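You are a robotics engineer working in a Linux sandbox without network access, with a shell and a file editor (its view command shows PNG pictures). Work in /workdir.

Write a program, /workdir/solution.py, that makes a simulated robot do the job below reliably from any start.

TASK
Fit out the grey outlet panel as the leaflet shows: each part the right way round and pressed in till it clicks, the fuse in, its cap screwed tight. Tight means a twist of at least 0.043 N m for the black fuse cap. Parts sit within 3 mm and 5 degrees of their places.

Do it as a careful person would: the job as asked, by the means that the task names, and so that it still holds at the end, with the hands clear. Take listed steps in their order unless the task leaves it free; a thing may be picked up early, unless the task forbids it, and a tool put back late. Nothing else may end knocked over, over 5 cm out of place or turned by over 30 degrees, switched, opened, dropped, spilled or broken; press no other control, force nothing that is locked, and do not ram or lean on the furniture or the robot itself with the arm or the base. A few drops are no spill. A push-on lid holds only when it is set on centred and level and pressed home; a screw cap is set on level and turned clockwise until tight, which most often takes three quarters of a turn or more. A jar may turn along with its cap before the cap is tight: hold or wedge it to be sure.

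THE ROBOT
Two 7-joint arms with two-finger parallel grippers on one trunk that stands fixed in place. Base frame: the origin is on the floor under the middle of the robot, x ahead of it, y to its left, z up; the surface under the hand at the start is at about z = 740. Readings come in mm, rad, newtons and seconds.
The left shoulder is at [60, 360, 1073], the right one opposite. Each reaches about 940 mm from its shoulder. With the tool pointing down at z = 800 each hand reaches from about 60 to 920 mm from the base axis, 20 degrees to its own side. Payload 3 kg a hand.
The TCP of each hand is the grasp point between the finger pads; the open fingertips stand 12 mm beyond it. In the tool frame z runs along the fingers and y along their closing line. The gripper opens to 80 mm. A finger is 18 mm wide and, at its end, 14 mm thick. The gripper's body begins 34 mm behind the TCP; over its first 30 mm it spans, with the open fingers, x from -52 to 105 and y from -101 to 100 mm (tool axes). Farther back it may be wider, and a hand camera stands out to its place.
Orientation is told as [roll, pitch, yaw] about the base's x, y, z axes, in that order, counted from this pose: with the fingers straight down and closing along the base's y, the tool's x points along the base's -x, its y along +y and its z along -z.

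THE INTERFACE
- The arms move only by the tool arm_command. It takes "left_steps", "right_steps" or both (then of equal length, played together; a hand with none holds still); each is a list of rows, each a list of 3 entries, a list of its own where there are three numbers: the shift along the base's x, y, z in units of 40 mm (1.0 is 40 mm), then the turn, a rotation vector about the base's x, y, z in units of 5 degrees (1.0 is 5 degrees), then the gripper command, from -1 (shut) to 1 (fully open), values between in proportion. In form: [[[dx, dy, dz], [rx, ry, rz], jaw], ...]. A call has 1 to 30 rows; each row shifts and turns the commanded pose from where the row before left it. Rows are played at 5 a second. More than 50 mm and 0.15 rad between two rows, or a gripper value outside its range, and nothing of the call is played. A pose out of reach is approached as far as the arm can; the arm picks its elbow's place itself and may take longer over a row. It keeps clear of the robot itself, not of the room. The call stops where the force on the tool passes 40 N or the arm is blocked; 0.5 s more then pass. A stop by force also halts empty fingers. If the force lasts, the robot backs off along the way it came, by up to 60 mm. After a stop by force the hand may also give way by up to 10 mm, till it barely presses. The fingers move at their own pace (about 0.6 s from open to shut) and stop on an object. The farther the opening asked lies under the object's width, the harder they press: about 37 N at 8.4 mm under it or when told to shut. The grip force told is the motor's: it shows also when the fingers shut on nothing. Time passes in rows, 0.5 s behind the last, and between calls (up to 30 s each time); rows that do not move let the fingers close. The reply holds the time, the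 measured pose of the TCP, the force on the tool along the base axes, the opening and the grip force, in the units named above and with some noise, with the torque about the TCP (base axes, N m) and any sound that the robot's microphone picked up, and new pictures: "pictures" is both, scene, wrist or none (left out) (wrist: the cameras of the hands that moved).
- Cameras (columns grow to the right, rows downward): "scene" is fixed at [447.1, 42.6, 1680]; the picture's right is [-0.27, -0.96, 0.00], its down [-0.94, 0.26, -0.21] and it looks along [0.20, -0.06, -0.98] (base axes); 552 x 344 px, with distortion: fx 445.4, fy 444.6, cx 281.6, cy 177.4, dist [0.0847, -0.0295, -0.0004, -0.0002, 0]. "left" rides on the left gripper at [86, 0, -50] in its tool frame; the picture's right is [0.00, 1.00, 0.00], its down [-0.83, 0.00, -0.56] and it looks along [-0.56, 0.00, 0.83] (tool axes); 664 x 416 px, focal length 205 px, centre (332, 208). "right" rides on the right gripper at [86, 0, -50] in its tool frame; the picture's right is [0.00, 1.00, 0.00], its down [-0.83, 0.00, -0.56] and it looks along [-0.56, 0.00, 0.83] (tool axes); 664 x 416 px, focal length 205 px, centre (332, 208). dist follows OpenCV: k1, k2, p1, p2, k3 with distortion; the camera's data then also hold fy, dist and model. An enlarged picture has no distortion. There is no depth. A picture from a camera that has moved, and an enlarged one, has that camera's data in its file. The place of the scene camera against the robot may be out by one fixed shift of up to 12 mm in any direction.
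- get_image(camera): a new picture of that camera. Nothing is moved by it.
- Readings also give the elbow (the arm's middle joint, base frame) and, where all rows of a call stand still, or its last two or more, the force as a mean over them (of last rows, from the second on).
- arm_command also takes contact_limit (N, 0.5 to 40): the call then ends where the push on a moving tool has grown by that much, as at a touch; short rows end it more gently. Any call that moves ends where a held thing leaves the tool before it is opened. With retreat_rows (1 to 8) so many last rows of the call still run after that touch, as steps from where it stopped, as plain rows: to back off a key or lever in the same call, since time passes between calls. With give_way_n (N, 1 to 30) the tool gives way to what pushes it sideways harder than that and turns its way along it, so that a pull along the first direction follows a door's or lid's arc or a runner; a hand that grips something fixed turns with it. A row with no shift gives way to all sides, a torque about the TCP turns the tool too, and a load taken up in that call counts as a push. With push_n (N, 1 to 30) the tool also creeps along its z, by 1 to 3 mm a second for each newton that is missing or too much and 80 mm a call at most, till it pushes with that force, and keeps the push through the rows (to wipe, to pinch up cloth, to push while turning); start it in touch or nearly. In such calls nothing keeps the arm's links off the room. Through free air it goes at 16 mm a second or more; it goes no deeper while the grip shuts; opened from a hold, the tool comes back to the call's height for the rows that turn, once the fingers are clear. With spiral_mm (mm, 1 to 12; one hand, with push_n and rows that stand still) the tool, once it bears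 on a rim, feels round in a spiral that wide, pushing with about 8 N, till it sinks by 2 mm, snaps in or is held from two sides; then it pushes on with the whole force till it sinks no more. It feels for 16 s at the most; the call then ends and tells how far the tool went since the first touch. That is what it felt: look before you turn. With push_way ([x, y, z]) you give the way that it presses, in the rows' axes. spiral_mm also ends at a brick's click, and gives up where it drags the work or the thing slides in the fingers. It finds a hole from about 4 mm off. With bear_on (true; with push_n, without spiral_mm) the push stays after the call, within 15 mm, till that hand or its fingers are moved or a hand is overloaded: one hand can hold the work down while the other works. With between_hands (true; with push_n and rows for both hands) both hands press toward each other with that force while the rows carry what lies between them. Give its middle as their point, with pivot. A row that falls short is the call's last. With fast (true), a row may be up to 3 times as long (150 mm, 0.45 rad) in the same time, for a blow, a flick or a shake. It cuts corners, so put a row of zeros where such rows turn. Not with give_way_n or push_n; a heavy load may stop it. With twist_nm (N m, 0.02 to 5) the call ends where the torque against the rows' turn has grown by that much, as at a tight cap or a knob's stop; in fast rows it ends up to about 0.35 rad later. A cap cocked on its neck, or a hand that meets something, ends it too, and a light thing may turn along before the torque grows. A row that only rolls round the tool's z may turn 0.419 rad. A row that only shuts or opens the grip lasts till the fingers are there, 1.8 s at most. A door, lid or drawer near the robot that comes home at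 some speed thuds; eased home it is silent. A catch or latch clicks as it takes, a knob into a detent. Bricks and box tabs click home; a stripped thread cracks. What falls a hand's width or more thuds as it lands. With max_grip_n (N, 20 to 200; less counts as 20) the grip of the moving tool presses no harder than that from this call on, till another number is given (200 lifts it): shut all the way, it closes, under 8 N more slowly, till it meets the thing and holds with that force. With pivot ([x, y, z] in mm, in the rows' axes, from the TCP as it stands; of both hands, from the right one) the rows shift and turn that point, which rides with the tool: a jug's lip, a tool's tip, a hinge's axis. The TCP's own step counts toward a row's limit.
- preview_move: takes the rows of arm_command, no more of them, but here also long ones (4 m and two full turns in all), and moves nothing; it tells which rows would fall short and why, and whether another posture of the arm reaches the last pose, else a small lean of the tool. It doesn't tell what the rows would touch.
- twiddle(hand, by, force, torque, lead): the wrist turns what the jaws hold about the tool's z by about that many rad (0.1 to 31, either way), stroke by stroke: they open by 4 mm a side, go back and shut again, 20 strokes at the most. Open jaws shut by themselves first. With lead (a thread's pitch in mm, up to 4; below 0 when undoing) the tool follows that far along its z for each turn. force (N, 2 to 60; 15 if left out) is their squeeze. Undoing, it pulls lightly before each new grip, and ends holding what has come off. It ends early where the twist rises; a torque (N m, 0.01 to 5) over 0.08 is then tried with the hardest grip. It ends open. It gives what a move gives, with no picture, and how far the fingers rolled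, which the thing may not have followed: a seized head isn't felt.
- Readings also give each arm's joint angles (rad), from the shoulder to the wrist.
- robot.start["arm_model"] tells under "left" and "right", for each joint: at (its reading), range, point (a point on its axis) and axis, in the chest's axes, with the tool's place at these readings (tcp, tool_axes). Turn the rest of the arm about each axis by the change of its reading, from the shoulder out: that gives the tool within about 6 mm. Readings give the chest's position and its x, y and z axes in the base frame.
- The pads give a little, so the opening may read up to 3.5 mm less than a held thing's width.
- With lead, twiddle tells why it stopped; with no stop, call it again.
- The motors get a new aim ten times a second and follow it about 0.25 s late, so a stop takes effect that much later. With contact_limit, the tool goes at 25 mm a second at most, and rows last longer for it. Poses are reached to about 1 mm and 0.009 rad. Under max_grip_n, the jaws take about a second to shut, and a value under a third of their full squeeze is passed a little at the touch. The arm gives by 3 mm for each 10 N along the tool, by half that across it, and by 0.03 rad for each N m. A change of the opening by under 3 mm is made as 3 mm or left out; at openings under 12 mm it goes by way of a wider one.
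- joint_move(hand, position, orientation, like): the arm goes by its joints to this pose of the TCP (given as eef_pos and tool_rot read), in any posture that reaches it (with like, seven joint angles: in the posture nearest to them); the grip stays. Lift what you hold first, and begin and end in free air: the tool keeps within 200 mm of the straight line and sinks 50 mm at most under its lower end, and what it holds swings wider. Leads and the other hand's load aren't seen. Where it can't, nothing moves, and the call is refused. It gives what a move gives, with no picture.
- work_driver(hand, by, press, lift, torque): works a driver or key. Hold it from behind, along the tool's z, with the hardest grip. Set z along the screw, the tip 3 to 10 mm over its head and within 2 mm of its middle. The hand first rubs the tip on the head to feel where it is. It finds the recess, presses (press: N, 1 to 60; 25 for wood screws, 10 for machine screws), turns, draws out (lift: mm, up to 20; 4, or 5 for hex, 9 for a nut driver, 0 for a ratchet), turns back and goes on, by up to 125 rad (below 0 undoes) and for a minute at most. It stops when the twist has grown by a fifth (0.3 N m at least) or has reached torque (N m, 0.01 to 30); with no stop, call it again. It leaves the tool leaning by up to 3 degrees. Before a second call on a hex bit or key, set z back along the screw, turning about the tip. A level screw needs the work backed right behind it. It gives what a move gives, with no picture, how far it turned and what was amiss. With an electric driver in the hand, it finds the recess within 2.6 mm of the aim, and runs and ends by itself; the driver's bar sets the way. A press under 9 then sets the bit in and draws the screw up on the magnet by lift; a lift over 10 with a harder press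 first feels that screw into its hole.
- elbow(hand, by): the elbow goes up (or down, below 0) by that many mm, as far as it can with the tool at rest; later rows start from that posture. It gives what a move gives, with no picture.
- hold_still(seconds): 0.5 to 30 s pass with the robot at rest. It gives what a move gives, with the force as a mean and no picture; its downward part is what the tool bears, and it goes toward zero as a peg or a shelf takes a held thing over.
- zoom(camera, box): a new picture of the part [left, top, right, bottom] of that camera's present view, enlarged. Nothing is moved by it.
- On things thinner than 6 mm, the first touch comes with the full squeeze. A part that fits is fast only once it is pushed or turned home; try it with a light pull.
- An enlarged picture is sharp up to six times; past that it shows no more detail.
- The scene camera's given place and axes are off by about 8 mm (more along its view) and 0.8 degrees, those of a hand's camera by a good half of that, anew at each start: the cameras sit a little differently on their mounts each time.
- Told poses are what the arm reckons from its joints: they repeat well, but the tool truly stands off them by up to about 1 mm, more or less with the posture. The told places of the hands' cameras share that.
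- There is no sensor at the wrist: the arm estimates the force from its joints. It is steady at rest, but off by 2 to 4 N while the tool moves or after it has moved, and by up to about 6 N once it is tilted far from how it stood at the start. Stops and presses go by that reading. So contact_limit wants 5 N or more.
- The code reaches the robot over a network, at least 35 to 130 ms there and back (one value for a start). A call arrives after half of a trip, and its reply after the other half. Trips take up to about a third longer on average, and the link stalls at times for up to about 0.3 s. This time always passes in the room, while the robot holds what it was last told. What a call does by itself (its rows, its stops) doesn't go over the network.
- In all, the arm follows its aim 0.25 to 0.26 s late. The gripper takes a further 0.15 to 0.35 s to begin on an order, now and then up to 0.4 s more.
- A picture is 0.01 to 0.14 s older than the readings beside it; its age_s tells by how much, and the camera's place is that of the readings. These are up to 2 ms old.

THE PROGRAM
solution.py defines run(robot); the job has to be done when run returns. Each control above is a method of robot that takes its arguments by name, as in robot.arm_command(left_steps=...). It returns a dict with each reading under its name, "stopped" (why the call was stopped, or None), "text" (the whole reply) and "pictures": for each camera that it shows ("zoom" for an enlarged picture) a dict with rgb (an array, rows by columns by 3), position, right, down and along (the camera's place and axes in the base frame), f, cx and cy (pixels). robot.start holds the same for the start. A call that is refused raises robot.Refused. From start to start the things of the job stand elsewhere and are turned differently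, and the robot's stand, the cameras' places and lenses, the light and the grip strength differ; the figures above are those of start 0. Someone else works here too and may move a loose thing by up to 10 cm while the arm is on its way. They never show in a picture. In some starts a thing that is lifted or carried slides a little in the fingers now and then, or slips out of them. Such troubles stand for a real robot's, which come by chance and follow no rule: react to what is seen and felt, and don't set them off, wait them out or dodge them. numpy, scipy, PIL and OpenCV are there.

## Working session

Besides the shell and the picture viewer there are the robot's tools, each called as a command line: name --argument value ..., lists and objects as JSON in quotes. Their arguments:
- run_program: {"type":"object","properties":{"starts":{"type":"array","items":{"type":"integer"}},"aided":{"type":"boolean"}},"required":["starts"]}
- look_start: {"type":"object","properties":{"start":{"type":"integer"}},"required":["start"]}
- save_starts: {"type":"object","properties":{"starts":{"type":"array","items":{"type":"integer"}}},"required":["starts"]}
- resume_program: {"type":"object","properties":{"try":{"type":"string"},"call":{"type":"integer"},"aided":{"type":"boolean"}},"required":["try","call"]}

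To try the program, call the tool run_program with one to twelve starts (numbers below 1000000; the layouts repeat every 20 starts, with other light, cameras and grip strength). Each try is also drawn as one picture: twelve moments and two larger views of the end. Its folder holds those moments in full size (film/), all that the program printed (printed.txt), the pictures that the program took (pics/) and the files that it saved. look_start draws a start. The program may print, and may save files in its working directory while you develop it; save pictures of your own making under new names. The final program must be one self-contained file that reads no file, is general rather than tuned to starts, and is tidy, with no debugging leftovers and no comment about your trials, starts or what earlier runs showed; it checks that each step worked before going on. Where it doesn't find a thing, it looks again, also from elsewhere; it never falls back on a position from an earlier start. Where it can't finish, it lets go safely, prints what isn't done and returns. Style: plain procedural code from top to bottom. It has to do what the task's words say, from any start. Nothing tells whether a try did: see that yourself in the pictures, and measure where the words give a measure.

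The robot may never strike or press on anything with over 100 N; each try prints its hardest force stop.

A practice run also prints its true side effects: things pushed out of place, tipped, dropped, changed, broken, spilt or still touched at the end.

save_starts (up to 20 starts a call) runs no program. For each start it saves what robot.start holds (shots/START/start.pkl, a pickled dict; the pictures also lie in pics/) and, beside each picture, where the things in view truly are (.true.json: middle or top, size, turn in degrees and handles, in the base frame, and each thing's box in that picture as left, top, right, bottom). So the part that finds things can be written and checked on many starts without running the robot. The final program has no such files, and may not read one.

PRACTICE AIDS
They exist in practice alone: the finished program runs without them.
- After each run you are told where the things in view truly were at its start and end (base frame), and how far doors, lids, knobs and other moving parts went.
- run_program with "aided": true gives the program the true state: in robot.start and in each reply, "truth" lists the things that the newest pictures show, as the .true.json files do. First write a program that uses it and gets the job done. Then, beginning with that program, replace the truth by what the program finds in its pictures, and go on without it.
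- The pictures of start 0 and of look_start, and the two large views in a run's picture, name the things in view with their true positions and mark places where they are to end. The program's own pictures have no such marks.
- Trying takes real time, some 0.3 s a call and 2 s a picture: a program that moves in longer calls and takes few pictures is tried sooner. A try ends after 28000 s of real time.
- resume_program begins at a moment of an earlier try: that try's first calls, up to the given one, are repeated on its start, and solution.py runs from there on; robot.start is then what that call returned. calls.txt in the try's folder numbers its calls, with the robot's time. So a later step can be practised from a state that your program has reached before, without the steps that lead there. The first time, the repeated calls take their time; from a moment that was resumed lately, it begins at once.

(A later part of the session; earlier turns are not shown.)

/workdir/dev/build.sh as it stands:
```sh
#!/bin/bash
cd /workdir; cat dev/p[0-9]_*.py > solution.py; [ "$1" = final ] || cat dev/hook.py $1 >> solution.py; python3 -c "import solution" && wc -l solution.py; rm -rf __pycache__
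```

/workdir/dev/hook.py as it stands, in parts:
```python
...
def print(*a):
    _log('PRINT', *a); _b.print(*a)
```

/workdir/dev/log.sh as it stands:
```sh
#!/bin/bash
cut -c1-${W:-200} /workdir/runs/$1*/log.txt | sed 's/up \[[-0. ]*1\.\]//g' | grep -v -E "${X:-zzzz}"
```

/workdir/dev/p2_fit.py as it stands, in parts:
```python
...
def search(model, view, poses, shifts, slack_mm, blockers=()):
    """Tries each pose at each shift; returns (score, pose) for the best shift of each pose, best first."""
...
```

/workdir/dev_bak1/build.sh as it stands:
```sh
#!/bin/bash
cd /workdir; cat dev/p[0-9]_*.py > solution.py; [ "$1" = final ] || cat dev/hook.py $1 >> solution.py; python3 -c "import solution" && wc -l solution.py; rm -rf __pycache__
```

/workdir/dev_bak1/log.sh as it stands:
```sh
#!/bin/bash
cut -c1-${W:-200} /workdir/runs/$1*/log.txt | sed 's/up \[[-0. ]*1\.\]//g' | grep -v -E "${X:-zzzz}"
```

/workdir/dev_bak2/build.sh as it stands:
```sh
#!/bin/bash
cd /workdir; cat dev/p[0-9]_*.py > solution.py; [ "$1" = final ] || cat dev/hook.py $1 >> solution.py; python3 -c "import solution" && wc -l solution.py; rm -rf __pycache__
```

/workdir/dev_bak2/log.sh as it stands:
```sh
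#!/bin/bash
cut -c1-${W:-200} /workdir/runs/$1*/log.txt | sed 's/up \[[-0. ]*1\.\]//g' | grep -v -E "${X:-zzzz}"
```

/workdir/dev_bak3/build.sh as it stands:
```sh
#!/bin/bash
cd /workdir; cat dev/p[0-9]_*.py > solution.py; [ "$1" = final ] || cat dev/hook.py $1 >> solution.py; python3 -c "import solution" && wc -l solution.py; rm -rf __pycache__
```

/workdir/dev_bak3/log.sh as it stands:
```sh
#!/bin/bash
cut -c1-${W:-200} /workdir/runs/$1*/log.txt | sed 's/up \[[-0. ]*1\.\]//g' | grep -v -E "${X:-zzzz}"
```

```bash
cd /workdir; W=230 dev/log.sh 037_start30 | grep -B7 -A3 "passed its limit"; echo ------; W=200 dev/log.sh 037_start32 | awk '/STEP 6/,0'; echo -----;  W=200 X=unwound dev/log.sh 037_start34 | awk '/STEP 2/,/STEP 5/'
```

```text
[ 189 146.7 v31] panel 0.95 left (580.3 -20.2 776.4 yaw -0.1 )
[ 195 153.9 v31] inserted (596.4 -18.7 791.1 yaw -180.0 ) open 44.8 F [ 0.2 -0.1  0.7] part-seat [-0.51 -0.38  3.68]
[ 199 160.9 v31]    reply stopped in row 4 (left hand): the force on the tool changed by as much as was asked; the commanded pose now li []
[ 199 160.9 v31] creep left 1.5 off [-0.27  0.26  1.45] (597.0 -17.8 794.3 yaw 179.6 ) open 13.6 F [ 1.6 -0.5  0.1]
[ 202 163.0 v31] push {'push_n': 14} (597.4 -17.8 794.0 yaw 179.6 ) open 13.6 F [-3.3  4.2 15.4]
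[ 205 165.2 v31] push {'push_n': 20} (597.4 -17.8 793.9 yaw 179.6 ) open 13.6 F [-4.3  5.7 19.7]
[ 209 167.4 v31] push {'push_n': 26} (597.4 -17.8 793.9 yaw 179.6 ) open 13.6 F [-6.2  7.6 26. ]
[ 210 168.4 v31]    reply stopped in row 3 (left hand): the force on the tool passed its limit at 67 N (the readings are from after the  ['heard: snap']
[ 210 168.4 v31] push {'push_n': 30} (598.1 -19.2 793.1 yaw 179.6 ) open 13.6 F [-1.6  0.7  2.9]
[ 213 171.6 v32] panel 0.95 left (580.4 -20.3 776.6 yaw 0.2 )
[ 214 171.6 v33] height mains outlet 0.0 1.00
--
[ 333 307.2 v52] creep left 14.5 off [-0.01 -0.47 14.48] (594.0 -69.0 804.6 yaw 90.3 ) open 31.0 F [-0.1 -1.5  1.9]
[ 344 313.7 v52]    reply stopped in row 2 (right hand): it sank and bears again, or is held from two sides; the commanded pose is now t ['the right tool went since the first touch: [-1.0, 2.8, -15.9]']
[ 344 313.7 v52] push {'push_n': 8, 'spiral_mm': 4, 'push_way': [0, 0, -1]} (593.2 -66.1 788.8 yaw 89.9 up [-0.02  0.    1.  ]) open 31.0 F [-1.7  0.6  0.8]
[ 344 313.7 v52] inserted (593.2 -66.1 788.8 yaw 89.9 up [-0.02  0.    1.  ]) open 31.0 F [-1.7  0.6  0.8] part-seat [-0.64  2.4   3.69]
[ 349 320.6 v52]    reply stopped in row 4 (right hand): the force on the tool changed by as much as was asked; the commanded pose now l []
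[ 349 320.6 v52] creep left 1.6 off [0.28 0.56 1.49] (594.9 -69.0 792.5 yaw 90.4 ) open 26.0 F [-0.9  0.2  0.1]
[ 352 322.8 v52] push {'push_n': 14} (595.3 -68.6 791.9 yaw 90.4 ) open 26.2 F [-4.3 -1.3 14.2]
[ 354 324.1 v52]    reply stopped in row 4 (right hand): the force on the tool passed its limit at 44 N (the readings are from after the ['heard: snap']
[ 354 324.1 v52] push {'push_n': 20} (595.6 -67.8 791.2 yaw 90.4 ) open 26.0 F [-1.6  0.   0.4]
[ 357 327.3 v53] panel 0.92 right (580.5 -19.7 775.7 yaw 0.1 )
[ 359 327.3 v54] height rocker -0.06 0.91
------
[ 448 416.1 v71] STEP 6 fuse cap call 248
[ 450 422.4 v71] unwound right [0.85, -1.126, -0.939, 2.733, -0.833, 1.384, 0.518] [0.239, -0.724, -0.421, 2.787, -0.318, 1.058, 0.075]
[ 451 422.4 v72] grasp fuse cap right fit (546.4 -274.1 760.1 yaw 42.9 ) open 33 gap 37.6 reach 143
[ 454 426.1 v73] again 0.82 (546.0 -273.3 740.5 yaw 0.0 ) was (546.4 -274.1 740.1 yaw -2.1 )
[ 457 432.7 v73] TROUBLE in close_on the fingers stopped at 0 mm, not on the fuse cap ['(379.7 420.0 1030.8 yaw -0.2 ) open 20.7 F [ 0.7 -1.2 -0.7]', '(546.3 -273.2 759.9 yaw 45.2 up [
[ 457 432.7 v73] PRINT The fuse cap: the fingers stopped at 0 mm, not on the fuse cap
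[ 464 442.1 v74] panel 0.93 right (629.9 -70.3 776.9 yaw 0.1 )
[ 465 442.1 v75] height fuse cap None 0.27
[ 479 463.2 v79] leaflet [[863.0, -312.0, 741.0], [1055.0, -287.0, 1006.0], [1055.0, -287.0, 741.0], [809.0, 104.0, 741.0], [1000.0, 129.0, 1006.0], [1000.0, 129.0, 741.0]]
[ 483 468.0 v80] identify [ 541. -327.  741.] 3 9 0.80 fuse cap (540.6 -325.3 740.9 yaw -1.4 )
[ 484 468.0 v80] grasp fuse cap right fit (540.6 -325.3 760.9 yaw -31.4 ) open 33 gap 45.3 reach 74
[ 486 471.1 v81] again 0.85 (540.5 -325.1 740.7 yaw -2.2 ) was (540.6 -325.3 740.9 yaw -1.4 )
[ 490 477.7 v81] closed (540.4 -324.7 760.9 yaw -31.9 ) open 16.6 F [ 0.7  0.1 -1.8] grip (0.3 -0.0 -20.2 yaw 30.2 )
[ 492 479.2 v82] grip 0.86 (0.6 -1.1 -20.8 yaw 30.1 )
[ 496 482.4 v83] grip 0.85 (0.7 -1.3 -20.9 yaw 30.2 up [ 0.03 -0.01  1.  ])
[ 498 482.4 v84] panel 0.91 right (629.9 -70.0 777.1 yaw 0.1 )
[ 504 488.6 v84] inserted (608.5 -117.5 804.5 yaw 0.0 up [-0.03  0.01  1.  ]) open 16.6 F [-0.6  0.6 -1.5] part-seat [ 0.76 -0.15  3.55]
[ 589 563.5 v84]    reply None ['fingers rolled: 17.628', 'strokes: 7']
[ 617 586.3 v84]    reply the twist at the wrist rose to the torque asked for ['fingers rolled: 1.117', 'strokes: 3', 'stopped: the twist at the wrist rose to the torque asked for']
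[ 632 598.5 v84]    reply the twist at the wrist rose to the torque asked for ['fingers rolled: 0.035', 'strokes: 2', 'stopped: the twist at the wrist rose to the torque asked for']
[ 636 602.8 v85] panel 0.94 right (629.8 -70.7 776.7 yaw 0.3 )
[ 637 602.8 v86] height fuse cap -0.16 0.87
[ 640 608.6 v86] PRINT The panel is fitted out.
-----
[ 247 202.9 v39] STEP 2 USB module call 117
[ 250 207.7 v40] grasp USB module left fit (665.4 281.9 770.0 yaw -7.4 ) open 43 gap 76.7 reach 110
[ 253 211.0 v41] again 0.99 (665.4 281.9 760.4 yaw 82.5 ) was (665.4 281.9 760.5 yaw 82.6 )
[ 256 217.8 v41] closed (666.3 282.5 769.4 yaw -7.4 ) open 27.0 F [-0.9 -1.5  4.5] grip (-0.8 -0.0 -9.1 yaw 89.9 )
[ 259 219.4 v42] grip 0.94 (-1.2 -0.1 -8.9 yaw 90.0 up [-0.    0.01  1.  ])
[ 261 222.2 v42]    reply stopped in row 11 (left hand): the held thing left the tool; the commanded pose is now the measured one []
[ 261 222.2 v42] TROUBLE in play the part slipped out of the left hand ['(596.4 74.4 825.0 yaw -75.3 up [-0.01 -0.01  1.  ]) open 0.0 F [-0.5 -1.8 -0.4]', '(379.8 -420.0 1030.7 yaw 0.0 up [-0.  0.  1.
[ 261 222.2 v42] PRINT The USB module: the part slipped out of the left hand
[ 268 234.7 v43] panel 0.97 left (580.8 -20.3 776.5 yaw -0.1 )
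[ 269 234.7 v44] height USB module None 0.24
[ 281 251.8 v48] leaflet [[816.0, -167.0, 740.0], [1008.0, -147.0, 1005.0], [1008.0, -147.0, 740.0], [772.0, 251.0, 740.0], [964.0, 271.0, 1005.0], [964.0, 271.0, 740.0]]
[ 289 262.9 v49] identify [612. 113. 740.] 2 9 0.89 USB module (609.4 114.2 760.5 yaw 25.8 )
[ 296 269.9 v50] identify [ 412. -279.  740.] 7 9 0.34 rocker (404.7 -283.9 755.7 yaw -57.1 up [-0.55  0.83  0.1 ])
[ 307 269.9 v50] identify [ 412. -279.  740.] 29 9 0.34 rocker (404.7 -283.9 755.7 yaw -57.1 up [-0.55  0.83  0.1 ])
[ 307 269.9 v50] grasp USB module left fit (609.4 114.2 770.0 yaw -64.2 ) open 43 gap 15.3 reach 150
[ 317 287.4 v51] again 0.98 (609.3 114.2 760.8 yaw 25.8 ) was (609.4 114.2 760.5 yaw 25.8 )
[ 320 294.0 v51] closed (609.5 114.5 770.8 yaw -64.2 ) open 26.9 F [0.3 1.1 4.2] grip (0.2 -0.0 -8.9 yaw 90.1 up [-0.01 -0.    1.  ])
[ 322 295.6 v52] grip 0.91 (-0.0 -0.1 -9.9 yaw 90.0 up [-0.01  0.01  1.  ])
[ 325 297.7 v53] grip 0.90 (-0.1 -0.1 -9.9 yaw 90.0 up [-0.01  0.01  1.  ])
[ 326 297.7 v54] panel 0.99 left (580.6 -19.5 776.8 yaw 0.0 )
[ 334 304.8 v54] inserted (580.4 32.4 791.6 yaw -89.9 up [-0.   -0.01  1.  ]) open 26.7 F [-3.4  0.   2.7] part-seat [-0.21  0.1   4.64]
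[ 338 312.0 v54]    reply stopped in row 4 (left hand): the force on the tool changed by as much as was asked; the commanded pose now li []
[ 338 312.0 v54] creep left 1.5 off [ 0.63 -0.67  1.17] (581.2 31.8 794.2 yaw -90.1 ) open 0.0 F [0.7 0.  0. ]
[ 341 314.1 v54] push {'push_n': 14} (581.5 31.4 793.9 yaw -90.1 ) open 0.0 F [-5.1  3.8 15.4]
[ 344 316.3 v54] push {'push_n': 20} (581.5 31.5 793.8 yaw -90.1 up [-0.01  0.    1.  ]) open 0.0 F [-4.4  3.2 19.1]
[ 347 318.4 v54]    reply None ['heard: snap']
[ 347 318.4 v54] push {'push_n': 26} (581.4 31.9 792.7 yaw -90.2 ) open 0.0 F [-8.8  6.6 25.4]
[ 350 321.5 v55] panel 0.97 left (580.6 -20.5 776.3 yaw 0.0 )
[ 352 321.5 v56] height USB module 0.41 0.98
[ 352 321.5 v56] STEP 3 rocker call 182
[ 354 326.3 v57] PRINT The rocker: no loose rocker was found
[ 357 330.0 v58] panel 0.98 right (581.2 -21.5 776.5 yaw -0.1 )
[ 359 330.0 v59] height rocker None 0.34
[ 372 350.7 v63] leaflet [[816.0, -167.0, 740.0], [1008.0, -147.0, 1005.0], [1008.0, -147.0, 740.0], [772.0, 251.0, 740.0], [964.0, 271.0, 1005.0], [964.0, 271.0, 740.0]]
[ 380 356.1 v64] identify [ 412. -279.  740.] 7 9 0.33 rocker (404.6 -284.0 755.5 yaw -57.1 up [-0.55  0.83  0.1 ])
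[ 389 356.1 v64] identify [ 412. -279.  740.] 29 9 0.33 rocker (404.6 -284.0 755.5 yaw -57.1 up [-0.55  0.83  0.1 ])
[ 395 370.0 v65] changed []
[ 419 374.6 v67] locate [ 412.18 -279.02  743.28] rocker 0.87 (409.6 -291.8 761.0 yaw 123.1 )
[ 419 374.6 v67] grasp rocker right fit (409.6 -291.8 770.0 yaw -56.9 ) open 39 gap 52.1 reach 35
[ 429 396.1 v68] again 0.83 (409.5 -291.4 760.5 yaw 123.1 ) was (409.6 -291.8 761.0 yaw 123.1 )
[ 432 401.1 v68]    WRIST right [0.316, 0.274, -0.066, 2.81, 0.201, 0.059, 1.045] (409.5 -291.5 769.3 yaw -57.0 up [-0.    0.01  1.  ]) open 4
[ 433 402.9 v68] closed (409.4 -291.5 769.4 yaw -57.0 up [-0.    0.01  1.  ]) open 23.8 F [ 0.  -2.7  2. ] grip (-0.1 -0.0 -8.8 yaw -179.9 up [ 0.01 -0.    1.  ])
[ 435 404.4 v69] grip 0.88 (0.1 0.3 -9.4 yaw 179.9 up [ 0.01 -0.    1.  ])
[ 443 412.8 v70] grip 0.87 (0.0 0.3 -12.7 yaw -179.9 up [0.01 0.   1.  ])
[ 445 412.8 v71] panel 0.92 right (581.2 -21.4 776.0 yaw -0.1 up [-0.01  0.    1.  ])
[ 451 420.4 v71] inserted (594.9 -69.9 794.4 yaw 179.6 up [ 0.01 -0.    1.  ]) open 23.6 F [ 1.6 -3.5  0.4] part-seat [-0.31 -0.09  5.56]
[ 456 430.1 v71]    reply stopped in row 4 (right hand): the force on the tool changed by as much as was asked; the commanded pose now l []
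[ 456 430.1 v71] creep left 1.7 off [-0.11 -0.37  1.61] (594.9 -70.5 792.8 yaw 90.1 ) open 25.8 F [ 1.2 -2.9  0.9]
[ 459 432.2 v71]    reply None ['heard: snap']
[ 459 432.2 v71] push {'push_n': 14} (595.9 -70.2 791.6 yaw 90.1 ) open 25.8 F [-2.9 -4.7 13.3]
[ 462 435.3 v72] panel 0.93 right (580.9 -20.7 776.0 yaw -0.2 )
[ 463 435.3 v73] height rocker -0.11 0.92
[ 463 435.3 v73] STEP 4 fuse socket call 234
[ 466 440.1 v74] grasp fuse socket right pass (726.8 -99.6 754.7 yaw 135.1 ) open 29 gap 22.5 reach 67
[ 470 445.2 v75] again 1.00 (714.6 -87.7 749.7 yaw 93.1 up [-0.7   0.7   0.11]) was (714.8 -87.7 750.1 yaw 92.7 up [-0.7   0.7   0.11])
[ 474 451.9 v75] closed (726.1 -99.6 754.4 yaw 135.1 ) open 12.9 F [ 0.8 -2.2  2.8] grip (16.5 0.0 -4.9 yaw -43.1 up [0.99 0.   0.11])
[ 477 453.4 v76] grip 0.94 (16.3 0.3 -4.9 yaw -40.7 up [ 0.99 -0.01  0.12])
[ 479 455.5 v76]    reply stopped in row 7 (right hand): the held thing left the tool; the commanded pose is now the measured one []
[ 479 455.5 v76] TROUBLE in play the part slipped out of the right hand ['(379.7 419.9 1030.8 yaw -0.2 ) open 80.1 F [-0.3  0.8  1.6]', '(608.0 -57.2 824.1 yaw 115.9 up [-0.01 -0.    1
[ 479 455.5 v76] PRINT The fuse socket: the part slipped out of the right hand
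[ 487 468.7 v77] panel 0.93 right (580.8 -21.0 776.9 yaw -0.1 )
[ 488 468.7 v78] height fuse socket None 0.14
[ 501 488.9 v82] leaflet [[818.0, -175.0, 740.0], [1010.0, -155.0, 1005.0], [1010.0, -155.0, 740.0], [774.0, 243.0, 740.0], [966.0, 263.0, 1005.0], [966.0, 263.0, 740.0]]
[ 505 493.3 v83] identify [708. -27. 740.] 3 9 0.93 fuse socket (703.8 -20.5 749.4 yaw 72.5 up [-0.48  0.87  0.1 ])
[ 505 493.3 v83] grasp fuse socket right pass (711.9 -35.3 754.3 yaw 118.6 ) open 29 gap 8.7 reach 55
[ 509 498.7 v84] again 1.00 (704.0 -20.3 749.0 yaw 71.2 up [-0.47  0.88  0.09]) was (703.8 -20.5 749.4 yaw 72.5 up [-0.48  0.87  0.1 ])
[ 513 505.4 v84] closed (711.7 -35.1 753.9 yaw 118.6 ) open 12.6 F [ 2.  -4.1  1.4] grip (16.7 -0.0 -4.9 yaw -46.5 up [ 1.   -0.    0.09])
[ 515 506.9 v85] grip 0.96 (16.5 0.3 -6.0 yaw -67.3 up [ 1.   -0.    0.04])
[ 526 514.2 v86] grip 0.98 (16.3 0.3 -6.0 yaw -69.8 up [1.   0.   0.04])
[ 539 526.6 v87] closed (448.6 27.7 881.3 yaw -90.1 up [-0.    0.7   0.71]) open 9.2 F [0.3 0.9 4.4] grip (0.0 -0.0 -16.0 yaw 174.5 )
[ 546 534.3 v88] grip 0.95 (-0.4 -0.0 -16.0 yaw 174.5 )
[ 553 539.2 v89] grip 0.92 (-1.7 -0.1 -20.0 yaw 174.5 up [0.06 0.   1.  ])
[ 554 539.2 v90] panel 0.92 left (580.8 -19.8 776.4 yaw 0.0 )
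[ 562 547.6 v90] inserted (560.2 -68.2 800.6 yaw -0.1 up [-0.06 -0.    1.  ]) open 9.0 F [-0.2 -2.2  3.3] part-seat [-0.04  0.21  4.11]
[ 567 555.0 v90]    reply stopped in row 5 (left hand): the force on the tool changed by as much as was asked; the commanded pose now li []
[ 571 557.2 v90] push {'push_n': 14} (560.8 -68.8 799.1 yaw 0.3 ) open 0.0 F [-1.3  1.2 13.1]
[ 575 559.3 v90]    reply None ['heard: snap']
[ 575 559.3 v90] push {'push_n': 20} (560.5 -68.6 798.2 yaw 0.3 ) open 0.0 F [-5.7  5.3 20.4]
[ 578 562.7 v91] panel 0.91 left (580.8 -20.4 776.6 yaw 0.1 )
[ 579 562.7 v92] height fuse socket -0.18 0.94
[ 579 562.7 v92] STEP 5 fuse call 309
```

```bash
cd /workdir; grep -h -A1 "passed its limit" runs/*/log.txt runs/*/printed.txt | grep -o "limit at [0-9]* N.*\|push {.*}" | paste - - | cut -c1-140 | sed 's/(the readings.*after the//' ; echo; python3 - <<'EOF'
import glob,re,collections
c=collections.defaultdict(list)
for f in glob.glob('/workdir/runs/03[67]*/log.txt')+glob.glob('/workdir/runs/02[0-4]*/log.txt'):
    L=open(f).read().split('\n'); kind=None; prev=None
    for i,l in enumerate(L):
        m=re.search(r'STEP \d (.*) call',l)
        if m: kind=m.group(1); prev=None
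        if 'heard: snap' in l:
            m=re.search(r"push \{'push_n': (\d+)\} \(\S+ \S+ (\S+)",L[i+1]); p=re.search(r"push \{'push_n': (\d+)\} \(\S+ \S+ (\S+)",L[i-1])
            c[kind].append((int(m.group(1)) if m else 0, round(float(p.group(2))-float(m.group(2)),1) if m and p else None))
for k,v in c.items(): print(k, sorted(collections.Counter(a for a,b in v).items()), 'travel', sorted(b for a,b in v if b))
EOF
grep -n "16[0-9]\.[0-9] s" runs/037_start30/calls.txt
```

```text
limit at 47 N   ['heard: snap']	push {'push_n': 26}
limit at 40 N   []	push {'push_n': 14}
limit at 40 N   ['heard: snap']
push {'push_n': 26}	limit at 67 N   ['heard: snap']
push {'push_n': 30}	limit at 44 N  ['heard: snap']
push {'push_n': 20}	limit at 40 N  stop); the commanded pose is now the measured one ['heard: snap', 'stops 
push {'push_n': 22}	

mains outlet [(14, 9), (20, 18), (26, 32), (30, 5)] travel [0.6, 0.6, 0.7, 0.7, 0.7, 0.8, 0.8, 0.8, 0.8, 0.8, 0.8, 0.8, 0.8, 0.8, 0.8, 0.8, 0.8, 0.9, 0.9, 0.9, 0.9, 0.9, 0.9, 0.9, 0.9, 0.9, 0.9, 0.9, 0.9, 0.9, 1.0, 1.0, 1.0, 1.0, 1.0, 1.0, 1.0, 1.0, 1.0, 1.0, 1.0, 1.1, 1.1, 1.1, 1.1, 1.1, 1.1, 1.1, 1.1, 1.2, 1.2, 1.2, 1.3, 1.4, 1.4]
USB module [(14, 3), (20, 6), (26, 17), (30, 6)] travel [0.7, 0.8, 0.8, 0.9, 0.9, 0.9, 0.9, 0.9, 0.9, 0.9, 0.9, 0.9, 0.9, 1.0, 1.0, 1.0, 1.0, 1.0, 1.0, 1.0, 1.0, 1.0, 1.1, 1.1, 1.1, 1.1, 1.1, 1.1, 1.4]
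rocker [(14, 1), (20, 7), (26, 20), (30, 2)] travel [0.5, 0.7, 0.7, 0.7, 0.8, 0.8, 0.8, 0.8, 0.8, 0.9, 0.9, 1.0, 1.0, 1.0, 1.0, 1.0, 1.1, 1.1, 1.1, 1.1, 1.1, 1.1, 1.1, 1.1, 1.1, 1.2, 1.2, 1.2, 1.3]
fuse socket [(14, 5), (20, 14), (26, 11)] travel [0.5, 0.6, 0.7, 0.7, 0.7, 0.8, 0.8, 0.8, 0.9, 0.9, 0.9, 0.9, 0.9, 0.9, 0.9, 0.9, 1.0, 1.0, 1.0, 1.0, 1.1, 1.1, 1.1, 1.1, 1.3]
84:84 160.9 s arm_command
85:85 163.0 s arm_command
86:86 165.2 s arm_command
87:87 167.4 s arm_command
88:88 168.4 s arm_command
89:89 169.8 s arm_command
```

```bash
cd /workdir; echo 0 > dev/counter; cat > dev/x_snap.py <<'EOF'

def run(robot):
    n = int(open('/workdir/dev/counter').read()); open('/workdir/dev/counter', 'w').write(str(n + 1))
    z = [[0, 0, 0], [0, 0, 0], 14 / 40 - 1]
    out = []
    def go(rows, **k):
        r = robot.arm_command(left_steps=rows, **k)
        out.append('%s %s %s %s %s' % (k, r['left_eef_pos'], r['left_wrist_force'], (r['stopped'] or '')[:50], 'snap' in r['text']))
        return 'snap' in r['text']
    if n < 4:
        for f in ((30,), (29, 30), (28, 30), (27, 28, 29, 30))[n]:
            if go([z] * 8, push_n=f): break
    else:
        step = (1.0, 0.7, 0.5, 2.0)[n % 4]
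        go([[[0, 0, -step / 40], [0, 0, 0], z[2]]] * int(12 / step), contact_limit=34)
    open('/workdir/dev/snap.txt', 'a').write('%d %s\n' % (n, '\n   '.join(out)))
EOF
rm -f dev/snap.txt; dev/build.sh dev/x_snap.py
```

```text
1595 solution.py
```

resume_program --try "037_start30" --call 87

```text
start 30: the program ran to its end; ended at 168 s after 1 calls; force stops 1, the hardest at 67 N; side effects: op outlet a is still touched; picture: runs/038_start30/film.png
truly, at the start (base frame, mm): white cartridge fuse middle [625.0, -262.0, 760.0], turned 90.0 degrees; black mains outlet middle [700.0, 90.0, 752.0], turned 101.0 degrees; black mains outlet middle [717.0, 159.0, 752.0], turned -61.0 degrees; grey usb module middle [452.0, 25.0, 752.0], turned 113.0 degrees; red rocker middle [454.0, -109.0, 754.0], turned 122.0 degrees; black fuse socket middle [522.0, -257.0, 749.0], turned -152.0 degrees; black fuse cap middle [428.0, -254.0, 748.0], turned -136.0 degrees; grey outlet panel middle [580.0, -20.0, 775.0], turned -90.0 degrees
truly, at the end (base frame, mm): white cartridge fuse middle [625.0, -262.0, 760.0], turned 90.0 degrees; black mains outlet middle [597.0, -18.0, 768.0], turned -90.0 degrees; black mains outlet middle [717.0, 159.0, 752.0], turned -61.0 degrees; grey usb module middle [452.0, 25.0, 752.0], turned 113.0 degrees; red rocker middle [454.0, -109.0, 754.0], turned 122.0 degrees; black fuse socket middle [522.0, -257.0, 749.0], turned -152.0 degrees; black fuse cap middle [428.0, -254.0, 748.0], turned -136.0 degrees; grey outlet panel middle [580.0, -20.0, 775.0], turned -90.0 degrees; leaflet middle [873.0, -105.0, 873.0], turned -94.0 degrees
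```

resume_program --try "037_start30" --call 87

```text
start 30: the program ran to its end; ended at 168 s after 1 calls; force stops 1, the hardest at 65 N; side effects: op outlet a is still touched; picture: runs/039_start30/film.png
truly, at the start (base frame, mm): white cartridge fuse middle [625.0, -262.0, 760.0], turned 90.0 degrees; black mains outlet middle [700.0, 90.0, 752.0], turned 101.0 degrees; black mains outlet middle [717.0, 159.0, 752.0], turned -61.0 degrees; grey usb module middle [452.0, 25.0, 752.0], turned 113.0 degrees; red rocker middle [454.0, -109.0, 754.0], turned 122.0 degrees; black fuse socket middle [522.0, -257.0, 749.0], turned -152.0 degrees; black fuse cap middle [428.0, -254.0, 748.0], turned -136.0 degrees; grey outlet panel middle [580.0, -20.0, 775.0], turned -90.0 degrees
truly, at the end (base frame, mm): black mains outlet middle [597.0, -18.0, 768.0], turned -90.0 degrees; black mains outlet middle [717.0, 159.0, 752.0], turned -61.0 degrees; grey usb module middle [452.0, 25.0, 752.0], turned 113.0 degrees; red rocker middle [454.0, -109.0, 754.0], turned 122.0 degrees; black fuse socket middle [522.0, -257.0, 749.0], turned -152.0 degrees; black fuse cap middle [428.0, -254.0, 748.0], turned -136.0 degrees; grey outlet panel middle [580.0, -20.0, 775.0], turned -90.0 degrees; leaflet middle [873.0, -105.0, 873.0], turned -94.0 degrees
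```

resume_program --try "037_start30" --call 87

```text
start 30: the program ran to its end; ended at 169 s after 1 calls; force stops 1, the hardest at 60 N; side effects: op outlet a is still touched; picture: runs/040_start30/film.png
truly, at the start (base frame, mm): white cartridge fuse middle [625.0, -262.0, 760.0], turned 90.0 degrees; black mains outlet middle [700.0, 90.0, 752.0], turned 101.0 degrees; black mains outlet middle [717.0, 159.0, 752.0], turned -61.0 degrees; grey usb module middle [452.0, 25.0, 752.0], turned 113.0 degrees; red rocker middle [454.0, -109.0, 754.0], turned 122.0 degrees; black fuse socket middle [522.0, -257.0, 749.0], turned -152.0 degrees; black fuse cap middle [428.0, -254.0, 748.0], turned -136.0 degrees; grey outlet panel middle [580.0, -20.0, 775.0], turned -90.0 degrees
truly, at the end (base frame, mm): black mains outlet middle [597.0, -18.0, 768.0], turned -90.0 degrees; black mains outlet middle [717.0, 159.0, 752.0], turned -61.0 degrees; grey usb module middle [452.0, 25.0, 752.0], turned 113.0 degrees; red rocker middle [454.0, -109.0, 754.0], turned 122.0 degrees; black fuse socket middle [522.0, -257.0, 749.0], turned -152.0 degrees; black fuse cap middle [428.0, -254.0, 748.0], turned -136.0 degrees; grey outlet panel middle [580.0, -20.0, 775.0], turned -90.0 degrees; leaflet middle [873.0, -105.0, 873.0], turned -94.0 degrees
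```

resume_program --try "037_start30" --call 87

```text
start 30: the program ran to its end; ended at 170 s after 1 calls; force stops 0; side effects: op outlet a is still touched; picture: runs/041_start30/film.png
truly, at the start (base frame, mm): white cartridge fuse middle [625.0, -262.0, 760.0], turned 90.0 degrees; black mains outlet middle [700.0, 90.0, 752.0], turned 101.0 degrees; black mains outlet middle [717.0, 159.0, 752.0], turned -61.0 degrees; grey usb module middle [452.0, 25.0, 752.0], turned 113.0 degrees; red rocker middle [454.0, -109.0, 754.0], turned 122.0 degrees; black fuse socket middle [522.0, -257.0, 749.0], turned -152.0 degrees; black fuse cap middle [428.0, -254.0, 748.0], turned -136.0 degrees; grey outlet panel middle [580.0, -20.0, 775.0], turned -90.0 degrees
truly, at the end (base frame, mm): black mains outlet middle [597.0, -18.0, 768.0], turned -90.0 degrees; black mains outlet middle [717.0, 159.0, 752.0], turned -61.0 degrees; grey usb module middle [452.0, 25.0, 752.0], turned 113.0 degrees; red rocker middle [454.0, -109.0, 754.0], turned 122.0 degrees; black fuse socket middle [522.0, -257.0, 749.0], turned -152.0 degrees; black fuse cap middle [428.0, -254.0, 748.0], turned -136.0 degrees; grey outlet panel middle [580.0, -20.0, 775.0], turned -90.0 degrees; leaflet middle [873.0, -105.0, 873.0], turned -94.0 degrees
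```

resume_program --try "037_start30" --call 87

```text
start 30: the program ran to its end; ended at 168 s after 1 calls; force stops 1, the hardest at 65 N; side effects: op outlet a is still touched; picture: runs/042_start30/film.png
truly, at the start (base frame, mm): white cartridge fuse middle [625.0, -262.0, 760.0], turned 90.0 degrees; black mains outlet middle [700.0, 90.0, 752.0], turned 101.0 degrees; black mains outlet middle [717.0, 159.0, 752.0], turned -61.0 degrees; grey usb module middle [452.0, 25.0, 752.0], turned 113.0 degrees; red rocker middle [454.0, -109.0, 754.0], turned 122.0 degrees; black fuse socket middle [522.0, -257.0, 749.0], turned -152.0 degrees; black fuse cap middle [428.0, -254.0, 748.0], turned -136.0 degrees; grey outlet panel middle [580.0, -20.0, 775.0], turned -90.0 degrees
truly, at the end (base frame, mm): black mains outlet middle [597.0, -18.0, 768.0], turned -90.0 degrees; black mains outlet middle [717.0, 159.0, 752.0], turned -61.0 degrees; grey usb module middle [452.0, 25.0, 752.0], turned 113.0 degrees; red rocker middle [454.0, -109.0, 754.0], turned 122.0 degrees; black fuse socket middle [522.0, -257.0, 749.0], turned -152.0 degrees; black fuse cap middle [428.0, -254.0, 748.0], turned -136.0 degrees; grey outlet panel middle [580.0, -20.0, 775.0], turned -90.0 degrees; leaflet middle [873.0, -105.0, 873.0], turned -94.0 degrees
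```

resume_program --try "037_start30" --call 87

```text
start 30: the program ran to its end; ended at 169 s after 1 calls; force stops 1, the hardest at 60 N; side effects: op outlet a is still touched; picture: runs/043_start30/film.png
truly, at the start (base frame, mm): white cartridge fuse middle [625.0, -262.0, 760.0], turned 90.0 degrees; black mains outlet middle [700.0, 90.0, 752.0], turned 101.0 degrees; black mains outlet middle [717.0, 159.0, 752.0], turned -61.0 degrees; grey usb module middle [452.0, 25.0, 752.0], turned 113.0 degrees; red rocker middle [454.0, -109.0, 754.0], turned 122.0 degrees; black fuse socket middle [522.0, -257.0, 749.0], turned -152.0 degrees; black fuse cap middle [428.0, -254.0, 748.0], turned -136.0 degrees; grey outlet panel middle [580.0, -20.0, 775.0], turned -90.0 degrees
truly, at the end (base frame, mm): black mains outlet middle [597.0, -18.0, 768.0], turned -90.0 degrees; black mains outlet middle [717.0, 159.0, 752.0], turned -61.0 degrees; grey usb module middle [452.0, 25.0, 752.0], turned 113.0 degrees; red rocker middle [454.0, -109.0, 754.0], turned 122.0 degrees; black fuse socket middle [522.0, -257.0, 749.0], turned -152.0 degrees; black fuse cap middle [428.0, -254.0, 748.0], turned -136.0 degrees; grey outlet panel middle [580.0, -20.0, 775.0], turned -90.0 degrees; leaflet middle [873.0, -105.0, 873.0], turned -94.0 degrees
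```

```bash
cd /workdir; cat dev/snap.txt
```

```text
0 {'push_n': 30} [598.0, -19.1, 793.0] [-1.6, 0.7, 2.9] stopped in row 3 (left hand): the force on the too True
1 {'push_n': 29} [597.9, -19.0, 793.0] [-1.0, 0.3, 1.3] stopped in row 3 (left hand): the force on the too True
2 {'push_n': 28} [597.8, -19.0, 793.0] [-1.4, 1.5, 3.8] stopped in row 3 (left hand): the force on the too True
3 {'push_n': 27} [597.4, -18.2, 792.9] [-4.9, 6.3, 26.9]  True
4 {'contact_limit': 34} [597.9, -19.0, 793.0] [-0.6, 0.6, 0.5] stopped in row 3 (left hand): the force on the too True
5 {'contact_limit': 34} [597.8, -19.0, 793.0] [-1.4, 1.5, 3.8] stopped in row 3 (left hand): the force on the too True
```

```bash
cd /workdir; echo 0 > dev/counter; cat > dev/x_snap.py <<'EOF'

def run(robot):
    n = int(open('/workdir/dev/counter').read()); open('/workdir/dev/counter', 'w').write(str(n + 1))
    z = [[0, 0, 0], [0, 0, 0], 14 / 40 - 1]
    out = []
    def go(rows, **k):
        r = robot.arm_command(left_steps=rows, **k)
        out.append('%s %s %s %s %s %s' % (r['time_s'], k, r['left_eef_pos'], r['left_wrist_force'], (r['stopped'] or '')[:90], 'snap' in r['text']))
        return 'snap' in r['text']
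    if n == 0:
        go([z] * 3)
        for f in (22, 24, 26, 28, 30):
            if go([z] * 8, push_n=f): break
    elif n == 1:
        for f in range(21, 31):
            if go([z] * 5, push_n=f): break
    elif n == 2:
        for f in (23, 26, 29):
            if go([z] * 8, push_n=f, give_way_n=2): break
    else:
        step = (0.1, 0.2, 0.3)[n % 3]
        for _ in range(12):
            if go([[[0, 0, -step / 40], [0, 0, 0], z[2]]] * int(1.01 / step)): break
    open('/workdir/dev/snap.txt', 'a').write('%d %s\n' % (n, '\n   '.join(out)))
EOF
rm -f dev/snap.txt; dev/build.sh dev/x_snap.py
```

```text
1603 solution.py
```

resume_program --try "037_start30" --call 86

```text
start 30: the program ran to its end; ended at 174 s after 5 calls; force stops 1, the hardest at 54 N; side effects: op outlet a is still touched; picture: runs/044_start30/film.png
truly, at the start (base frame, mm): white cartridge fuse middle [625.0, -262.0, 760.0], turned 90.0 degrees; black mains outlet middle [700.0, 90.0, 752.0], turned 101.0 degrees; black mains outlet middle [717.0, 159.0, 752.0], turned -61.0 degrees; grey usb module middle [452.0, 25.0, 752.0], turned 113.0 degrees; red rocker middle [454.0, -109.0, 754.0], turned 122.0 degrees; black fuse socket middle [522.0, -257.0, 749.0], turned -152.0 degrees; black fuse cap middle [428.0, -254.0, 748.0], turned -136.0 degrees; grey outlet panel middle [580.0, -20.0, 775.0], turned -90.0 degrees
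truly, at the end (base frame, mm): white cartridge fuse middle [625.0, -262.0, 760.0], turned 90.0 degrees; black mains outlet middle [597.0, -18.0, 768.0], turned -90.0 degrees; black mains outlet middle [717.0, 159.0, 752.0], turned -61.0 degrees; grey usb module middle [452.0, 25.0, 752.0], turned 113.0 degrees; red rocker middle [454.0, -109.0, 754.0], turned 122.0 degrees; black fuse socket middle [522.0, -257.0, 749.0], turned -152.0 degrees; black fuse cap middle [428.0, -254.0, 748.0], turned -136.0 degrees; grey outlet panel middle [580.0, -20.0, 775.0], turned -90.0 degrees; leaflet middle [873.0, -105.0, 873.0], turned -94.0 degrees
```

resume_program --try "037_start30" --call 86

```text
start 30: the program ran to its end; ended at 176 s after 7 calls; force stops 1, the hardest at 40 N; side effects: op outlet a is still touched; picture: runs/045_start30/film.png
truly, at the start (base frame, mm): white cartridge fuse middle [625.0, -262.0, 760.0], turned 90.0 degrees; black mains outlet middle [700.0, 90.0, 752.0], turned 101.0 degrees; black mains outlet middle [717.0, 159.0, 752.0], turned -61.0 degrees; grey usb module middle [452.0, 25.0, 752.0], turned 113.0 degrees; red rocker middle [454.0, -109.0, 754.0], turned 122.0 degrees; black fuse socket middle [522.0, -257.0, 749.0], turned -152.0 degrees; black fuse cap middle [428.0, -254.0, 748.0], turned -136.0 degrees; grey outlet panel middle [580.0, -20.0, 775.0], turned -90.0 degrees
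truly, at the end (base frame, mm): black mains outlet middle [597.0, -18.0, 768.0], turned -90.0 degrees; black mains outlet middle [717.0, 159.0, 752.0], turned -61.0 degrees; grey usb module middle [452.0, 25.0, 752.0], turned 113.0 degrees; red rocker middle [454.0, -109.0, 754.0], turned 122.0 degrees; black fuse socket middle [522.0, -257.0, 749.0], turned -152.0 degrees; black fuse cap middle [428.0, -254.0, 748.0], turned -136.0 degrees; grey outlet panel middle [580.0, -20.0, 775.0], turned -90.0 degrees; leaflet middle [873.0, -105.0, 873.0], turned -94.0 degrees
```

resume_program --try "037_start30" --call 86

```text
start 30: the program ran to its end; ended at 167 s after 1 calls; force stops 0; side effects: op outlet a is still touched; picture: runs/046_start30/film.png
truly, at the start (base frame, mm): white cartridge fuse middle [625.0, -262.0, 760.0], turned 90.0 degrees; black mains outlet middle [700.0, 90.0, 752.0], turned 101.0 degrees; black mains outlet middle [717.0, 159.0, 752.0], turned -61.0 degrees; grey usb module middle [452.0, 25.0, 752.0], turned 113.0 degrees; red rocker middle [454.0, -109.0, 754.0], turned 122.0 degrees; black fuse socket middle [522.0, -257.0, 749.0], turned -152.0 degrees; black fuse cap middle [428.0, -254.0, 748.0], turned -136.0 degrees; grey outlet panel middle [580.0, -20.0, 775.0], turned -90.0 degrees
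truly, at the end (base frame, mm): black mains outlet middle [597.0, -18.0, 768.0], turned -90.0 degrees; black mains outlet middle [717.0, 159.0, 752.0], turned -61.0 degrees; grey usb module middle [452.0, 25.0, 752.0], turned 113.0 degrees; red rocker middle [454.0, -109.0, 754.0], turned 122.0 degrees; black fuse socket middle [522.0, -257.0, 749.0], turned -152.0 degrees; black fuse cap middle [428.0, -254.0, 748.0], turned -136.0 degrees; grey outlet panel middle [580.0, -20.0, 775.0], turned -90.0 degrees; leaflet middle [873.0, -105.0, 873.0], turned -94.0 degrees
```

resume_program --try "037_start30" --call 86

```text
start 30: the program ran to its end; ended at 176 s after 4 calls; force stops 0; side effects: op outlet a is still touched; picture: runs/047_start30/film.png
truly, at the start (base frame, mm): white cartridge fuse middle [625.0, -262.0, 760.0], turned 90.0 degrees; black mains outlet middle [700.0, 90.0, 752.0], turned 101.0 degrees; black mains outlet middle [717.0, 159.0, 752.0], turned -61.0 degrees; grey usb module middle [452.0, 25.0, 752.0], turned 113.0 degrees; red rocker middle [454.0, -109.0, 754.0], turned 122.0 degrees; black fuse socket middle [522.0, -257.0, 749.0], turned -152.0 degrees; black fuse cap middle [428.0, -254.0, 748.0], turned -136.0 degrees; grey outlet panel middle [580.0, -20.0, 775.0], turned -90.0 degrees
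truly, at the end (base frame, mm): black mains outlet middle [597.0, -18.0, 768.0], turned -90.0 degrees; black mains outlet middle [717.0, 159.0, 752.0], turned -61.0 degrees; grey usb module middle [452.0, 25.0, 752.0], turned 113.0 degrees; red rocker middle [454.0, -109.0, 754.0], turned 122.0 degrees; black fuse socket middle [522.0, -257.0, 749.0], turned -152.0 degrees; black fuse cap middle [428.0, -254.0, 748.0], turned -136.0 degrees; grey outlet panel middle [580.0, -20.0, 775.0], turned -90.0 degrees; leaflet middle [873.0, -105.0, 873.0], turned -94.0 degrees
```

resume_program --try "037_start30" --call 86

```text
start 30: the program ran to its end; ended at 171 s after 4 calls; force stops 1, the hardest at 60 N; side effects: op outlet a is still touched; picture: runs/048_start30/film.png
truly, at the start (base frame, mm): white cartridge fuse middle [625.0, -262.0, 760.0], turned 90.0 degrees; black mains outlet middle [700.0, 90.0, 752.0], turned 101.0 degrees; black mains outlet middle [717.0, 159.0, 752.0], turned -61.0 degrees; grey usb module middle [452.0, 25.0, 752.0], turned 113.0 degrees; red rocker middle [454.0, -109.0, 754.0], turned 122.0 degrees; black fuse socket middle [522.0, -257.0, 749.0], turned -152.0 degrees; black fuse cap middle [428.0, -254.0, 748.0], turned -136.0 degrees; grey outlet panel middle [580.0, -20.0, 775.0], turned -90.0 degrees
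truly, at the end (base frame, mm): black mains outlet middle [597.0, -18.0, 768.0], turned -90.0 degrees; black mains outlet middle [717.0, 159.0, 752.0], turned -61.0 degrees; grey usb module middle [452.0, 25.0, 752.0], turned 113.0 degrees; red rocker middle [454.0, -109.0, 754.0], turned 122.0 degrees; black fuse socket middle [522.0, -257.0, 749.0], turned -152.0 degrees; black fuse cap middle [428.0, -254.0, 748.0], turned -136.0 degrees; grey outlet panel middle [580.0, -20.0, 775.0], turned -90.0 degrees; leaflet middle [873.0, -105.0, 873.0], turned -94.0 degrees
```

```bash
cd /workdir; cat dev/snap.txt
```

```text
0 166.4 {} [597.2, -18.0, 793.8] [-4.7, 5.7, 19.7]  False
   168.6 {'push_n': 22} [597.2, -18.0, 793.8] [-5.2, 6.4, 21.9]  False
   170.7 {'push_n': 24} [597.3, -18.0, 793.8] [-5.8, 7.1, 23.9]  False
   172.9 {'push_n': 26} [597.3, -18.0, 793.8] [-6.5, 7.6, 26.1]  False
   174.1 {'push_n': 28} [598.1, -19.0, 793.1] [0.0, 0.4, 2.3] stopped in row 3 (left hand): the force on the tool passed its limit at 54 N (the readings True
1 166.8 {'push_n': 21} [597.2, -18.0, 793.8] [-5.0, 6.1, 21.7]  False
   168.3 {'push_n': 22} [597.2, -18.0, 793.8] [-5.3, 6.2, 22.0]  False
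   169.9 {'push_n': 23} [597.2, -18.0, 793.8] [-5.7, 7.2, 23.9]  False
   171.5 {'push_n': 24} [597.3, -18.0, 793.8] [-5.8, 6.9, 24.2]  False
   173.1 {'push_n': 25} [597.3, -18.0, 793.8] [-5.6, 7.1, 23.9]  False
   174.6 {'push_n': 26} [597.3, -18.0, 793.8] [-6.4, 7.6, 26.1]  False
   175.9 {'push_n': 27} [597.1, -18.4, 792.8] [0.7, -0.7, 1.4] stopped in row 4 (left hand): the force on the tool passed its limit at 40 N (the readings True
2 167.4 {'push_n': 23, 'give_way_n': 2} [597.1, -17.8, 792.9] [0.6, -0.1, 23.2]  True
3 167.8 {} [597.2, -18.0, 793.8] [-5.0, 6.3, 22.0]  False
   170.3 {} [597.3, -18.0, 793.8] [-5.8, 7.0, 24.2]  False
   172.9 {} [597.3, -18.0, 793.8] [-6.6, 7.7, 26.2]  False
   175.5 {} [597.2, -17.7, 792.8] [-6.8, 7.7, 26.0]  True
4 166.8 {} [597.2, -18.0, 793.8] [-5.1, 6.2, 21.9]  False
   168.3 {} [597.2, -18.0, 793.8] [-5.9, 6.9, 24.2]  False
   169.9 {} [597.2, -18.0, 793.8] [-6.3, 7.8, 26.1]  False
   171.4 {} [598.1, -19.0, 792.9] [0.5, -1.0, -0.3] stopped in row 5 (left hand): the force on the tool passed its limit at 60 N (the readings True
```

```bash
cd /workdir; W=200 X=unwound dev/log.sh 037_start34 | head -24; grep -H identify runs/03[67]*/log.txt | awk '{for(i=1;i<=NF;i++) if($i ~ /^[01]\.[0-9][0-9]$/){ if($i<0.72) print; break}}' | cut -c10-170
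```

```text
[  16  20.8 v5] panel (575.0 -16.7 776.0 yaw -0.5 )
[  42  47.0 v12] cal left [-2.13  1.44  0.78] [-0.1   0.26 -0.47] panel (580.3 -20.0 776.4 yaw 0.0 )
[  75  76.8 v19] cal right [-2.25  2.04  2.01] [-0.82 -0.4  -0.85] panel (581.0 -21.0 776.3 yaw -0.1 )
[  79  76.8 v19] leaflet [[818.0, -177.0, 740.0], [1010.0, -157.0, 1005.0], [1010.0, -157.0, 740.0], [774.0, 241.0, 740.0], [966.0, 261.0, 1005.0], [966.0, 261.0, 740.0]]
[ 100  90.1 v20] identify [670. 284. 740.] 7 9 0.89 USB module (665.4 281.9 760.5 yaw 82.6 )
[ 112  94.3 v21] identify [585. 204. 740.] 6 9 0.88 mains outlet (582.4 205.0 760.2 yaw -74.4 )
[ 123  98.2 v22] identify [703. 146. 740.] 6 9 0.85 mains outlet (699.4 147.7 760.1 yaw -6.2 )
[ 134 107.6 v23] identify [721. -94. 740.] 5 9 0.97 fuse socket (714.8 -87.7 750.1 yaw 92.7 up [-0.7   0.7   0.11])
[ 142 111.5 v24] identify [ 626. -242.  740.] 4 9 0.99 fuse block (625.6 -241.2 740.5 yaw -0.1 up [-0.01  0.    1.  ])
[ 143 111.5 v24] fuse 0.96 (626.3 -263.3 744.5 yaw -0.1 up [-0.03  0.01  1.  ])
[ 165 114.7 v25] identify [ 570. -254.  740.] 10 9 0.78 fuse cap (570.7 -252.3 740.0 yaw -0.1 )
[ 165 114.7 v25] STEP 0 mains outlet call 58
[ 169 121.3 v26] grasp mains outlet left fit (699.4 147.7 770.6 yaw -6.2 ) open 61 gap 38.8 reach 98
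[ 175 125.0 v27] again 0.99 (699.1 147.7 760.4 yaw -6.3 ) was (699.4 147.7 760.1 yaw -6.2 )
[ 179 131.9 v27] closed (699.5 148.6 770.9 yaw -6.3 ) open 44.7 F [-1.  -0.1  2.6] grip (-0.3 0.0 -10.5 yaw 0.0 )
[ 181 133.4 v28] grip 0.98 (-0.3 -0.0 -10.3 yaw -0.1 )
[ 185 136.5 v29] grip 0.97 (-0.4 -0.0 -10.3 yaw -0.1 )
[ 187 136.5 v30] panel 0.93 left (580.3 -20.1 776.5 yaw 0.0 )
[ 192 143.6 v30] inserted (597.4 -18.1 790.6 yaw 0.0 ) open 44.7 F [-0.1 -0.8  1.3] part-seat [-0.23 -0.26  3.85]
[ 197 151.0 v30]    reply stopped in row 5 (left hand): the force on the tool changed by as much as was asked; the commanded pose now li []
[ 200 153.2 v30] push {'push_n': 14} (599.1 -18.5 793.7 yaw 0.1 ) open 13.9 F [-3.4  0.  13.9]
[ 203 155.3 v30]    reply None ['heard: snap']
[ 203 155.3 v30] push {'push_n': 20} (599.1 -18.5 792.7 yaw 0.1 ) open 13.8 F [-4.9  1.4 20.9]
[ 206 158.7 v31] panel 0.95 left (580.3 -20.0 776.6 yaw 0.0 )
start24/log.txt:[ 109 101.4 v22] identify [497. 112. 740.] 6 9 0.71 rocker (497.6 111.2 759.9 yaw -152.2 up [ 0. -0.  1.])
start29/log.txt:[ 102 103.9 v22] identify [631.  80. 740.] 6 9 0.12 rocker (640.1 73.9 759.0 yaw 0.0 up [-0. -0.  1.])
start29/log.txt:[ 176 141.0 v26] identify [ 684. -235.  740.] 6 9 0.08 fuse (675.8 -220.0 742.9 yaw -116.9 up [ 0.9  -0.45 -0.  ])
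start30/log.txt:[ 138 111.5 v23] identify [ 454. -110.  740.] 5 9 0.71 rocker (454.2 -109.3 759.3 yaw -147.7 up [-0.  0.  1.])
start34/log.txt:[ 296 269.9 v50] identify [ 412. -279.  740.] 7 9 0.34 rocker (404.7 -283.9 755.7 yaw -57.1 up [-0.55  0.83  0.1 ])
start34/log.txt:[ 307 269.9 v50] identify [ 412. -279.  740.] 29 9 0.34 rocker (404.7 -283.9 755.7 yaw -57.1 up [-0.55  0.83  0.1 ])
start34/log.txt:[ 380 356.1 v64] identify [ 412. -279.  740.] 7 9 0.33 rocker (404.6 -284.0 755.5 yaw -57.1 up [-0.55  0.83  0.1 ])
start34/log.txt:[ 389 356.1 v64] identify [ 412. -279.  740.] 29 9 0.33 rocker (404.6 -284.0 755.5 yaw -57.1 up [-0.55  0.83  0.1 ])
start37/log.txt:[ 109 100.1 v22] identify [545. 128. 740.] 6 9 0.44 fuse socket (532.5 137.1 749.6 yaw 145.2 up [-0.99 -0.13  0.11])
start37/log.txt:[ 155 110.8 v23] identify [546.  95. 740.] 5 9 0.42 rocker (544.2 91.7 759.6 yaw 82.2 up [ 0. -0.  1.])
start37/log.txt:[ 204 126.7 v24] identify [548. 110. 740.] 5 9 0.23 fuse cap (543.3 99.6 740.3 yaw 0.0 up [0. 0. 1.])
start37/log.txt:[ 211 126.7 v24] identify [548. 110. 740.] 29 9 0.67 fuse (534.6 100.0 743.4 yaw -92.7 up [ 1.   -0.05  0.  ])
```

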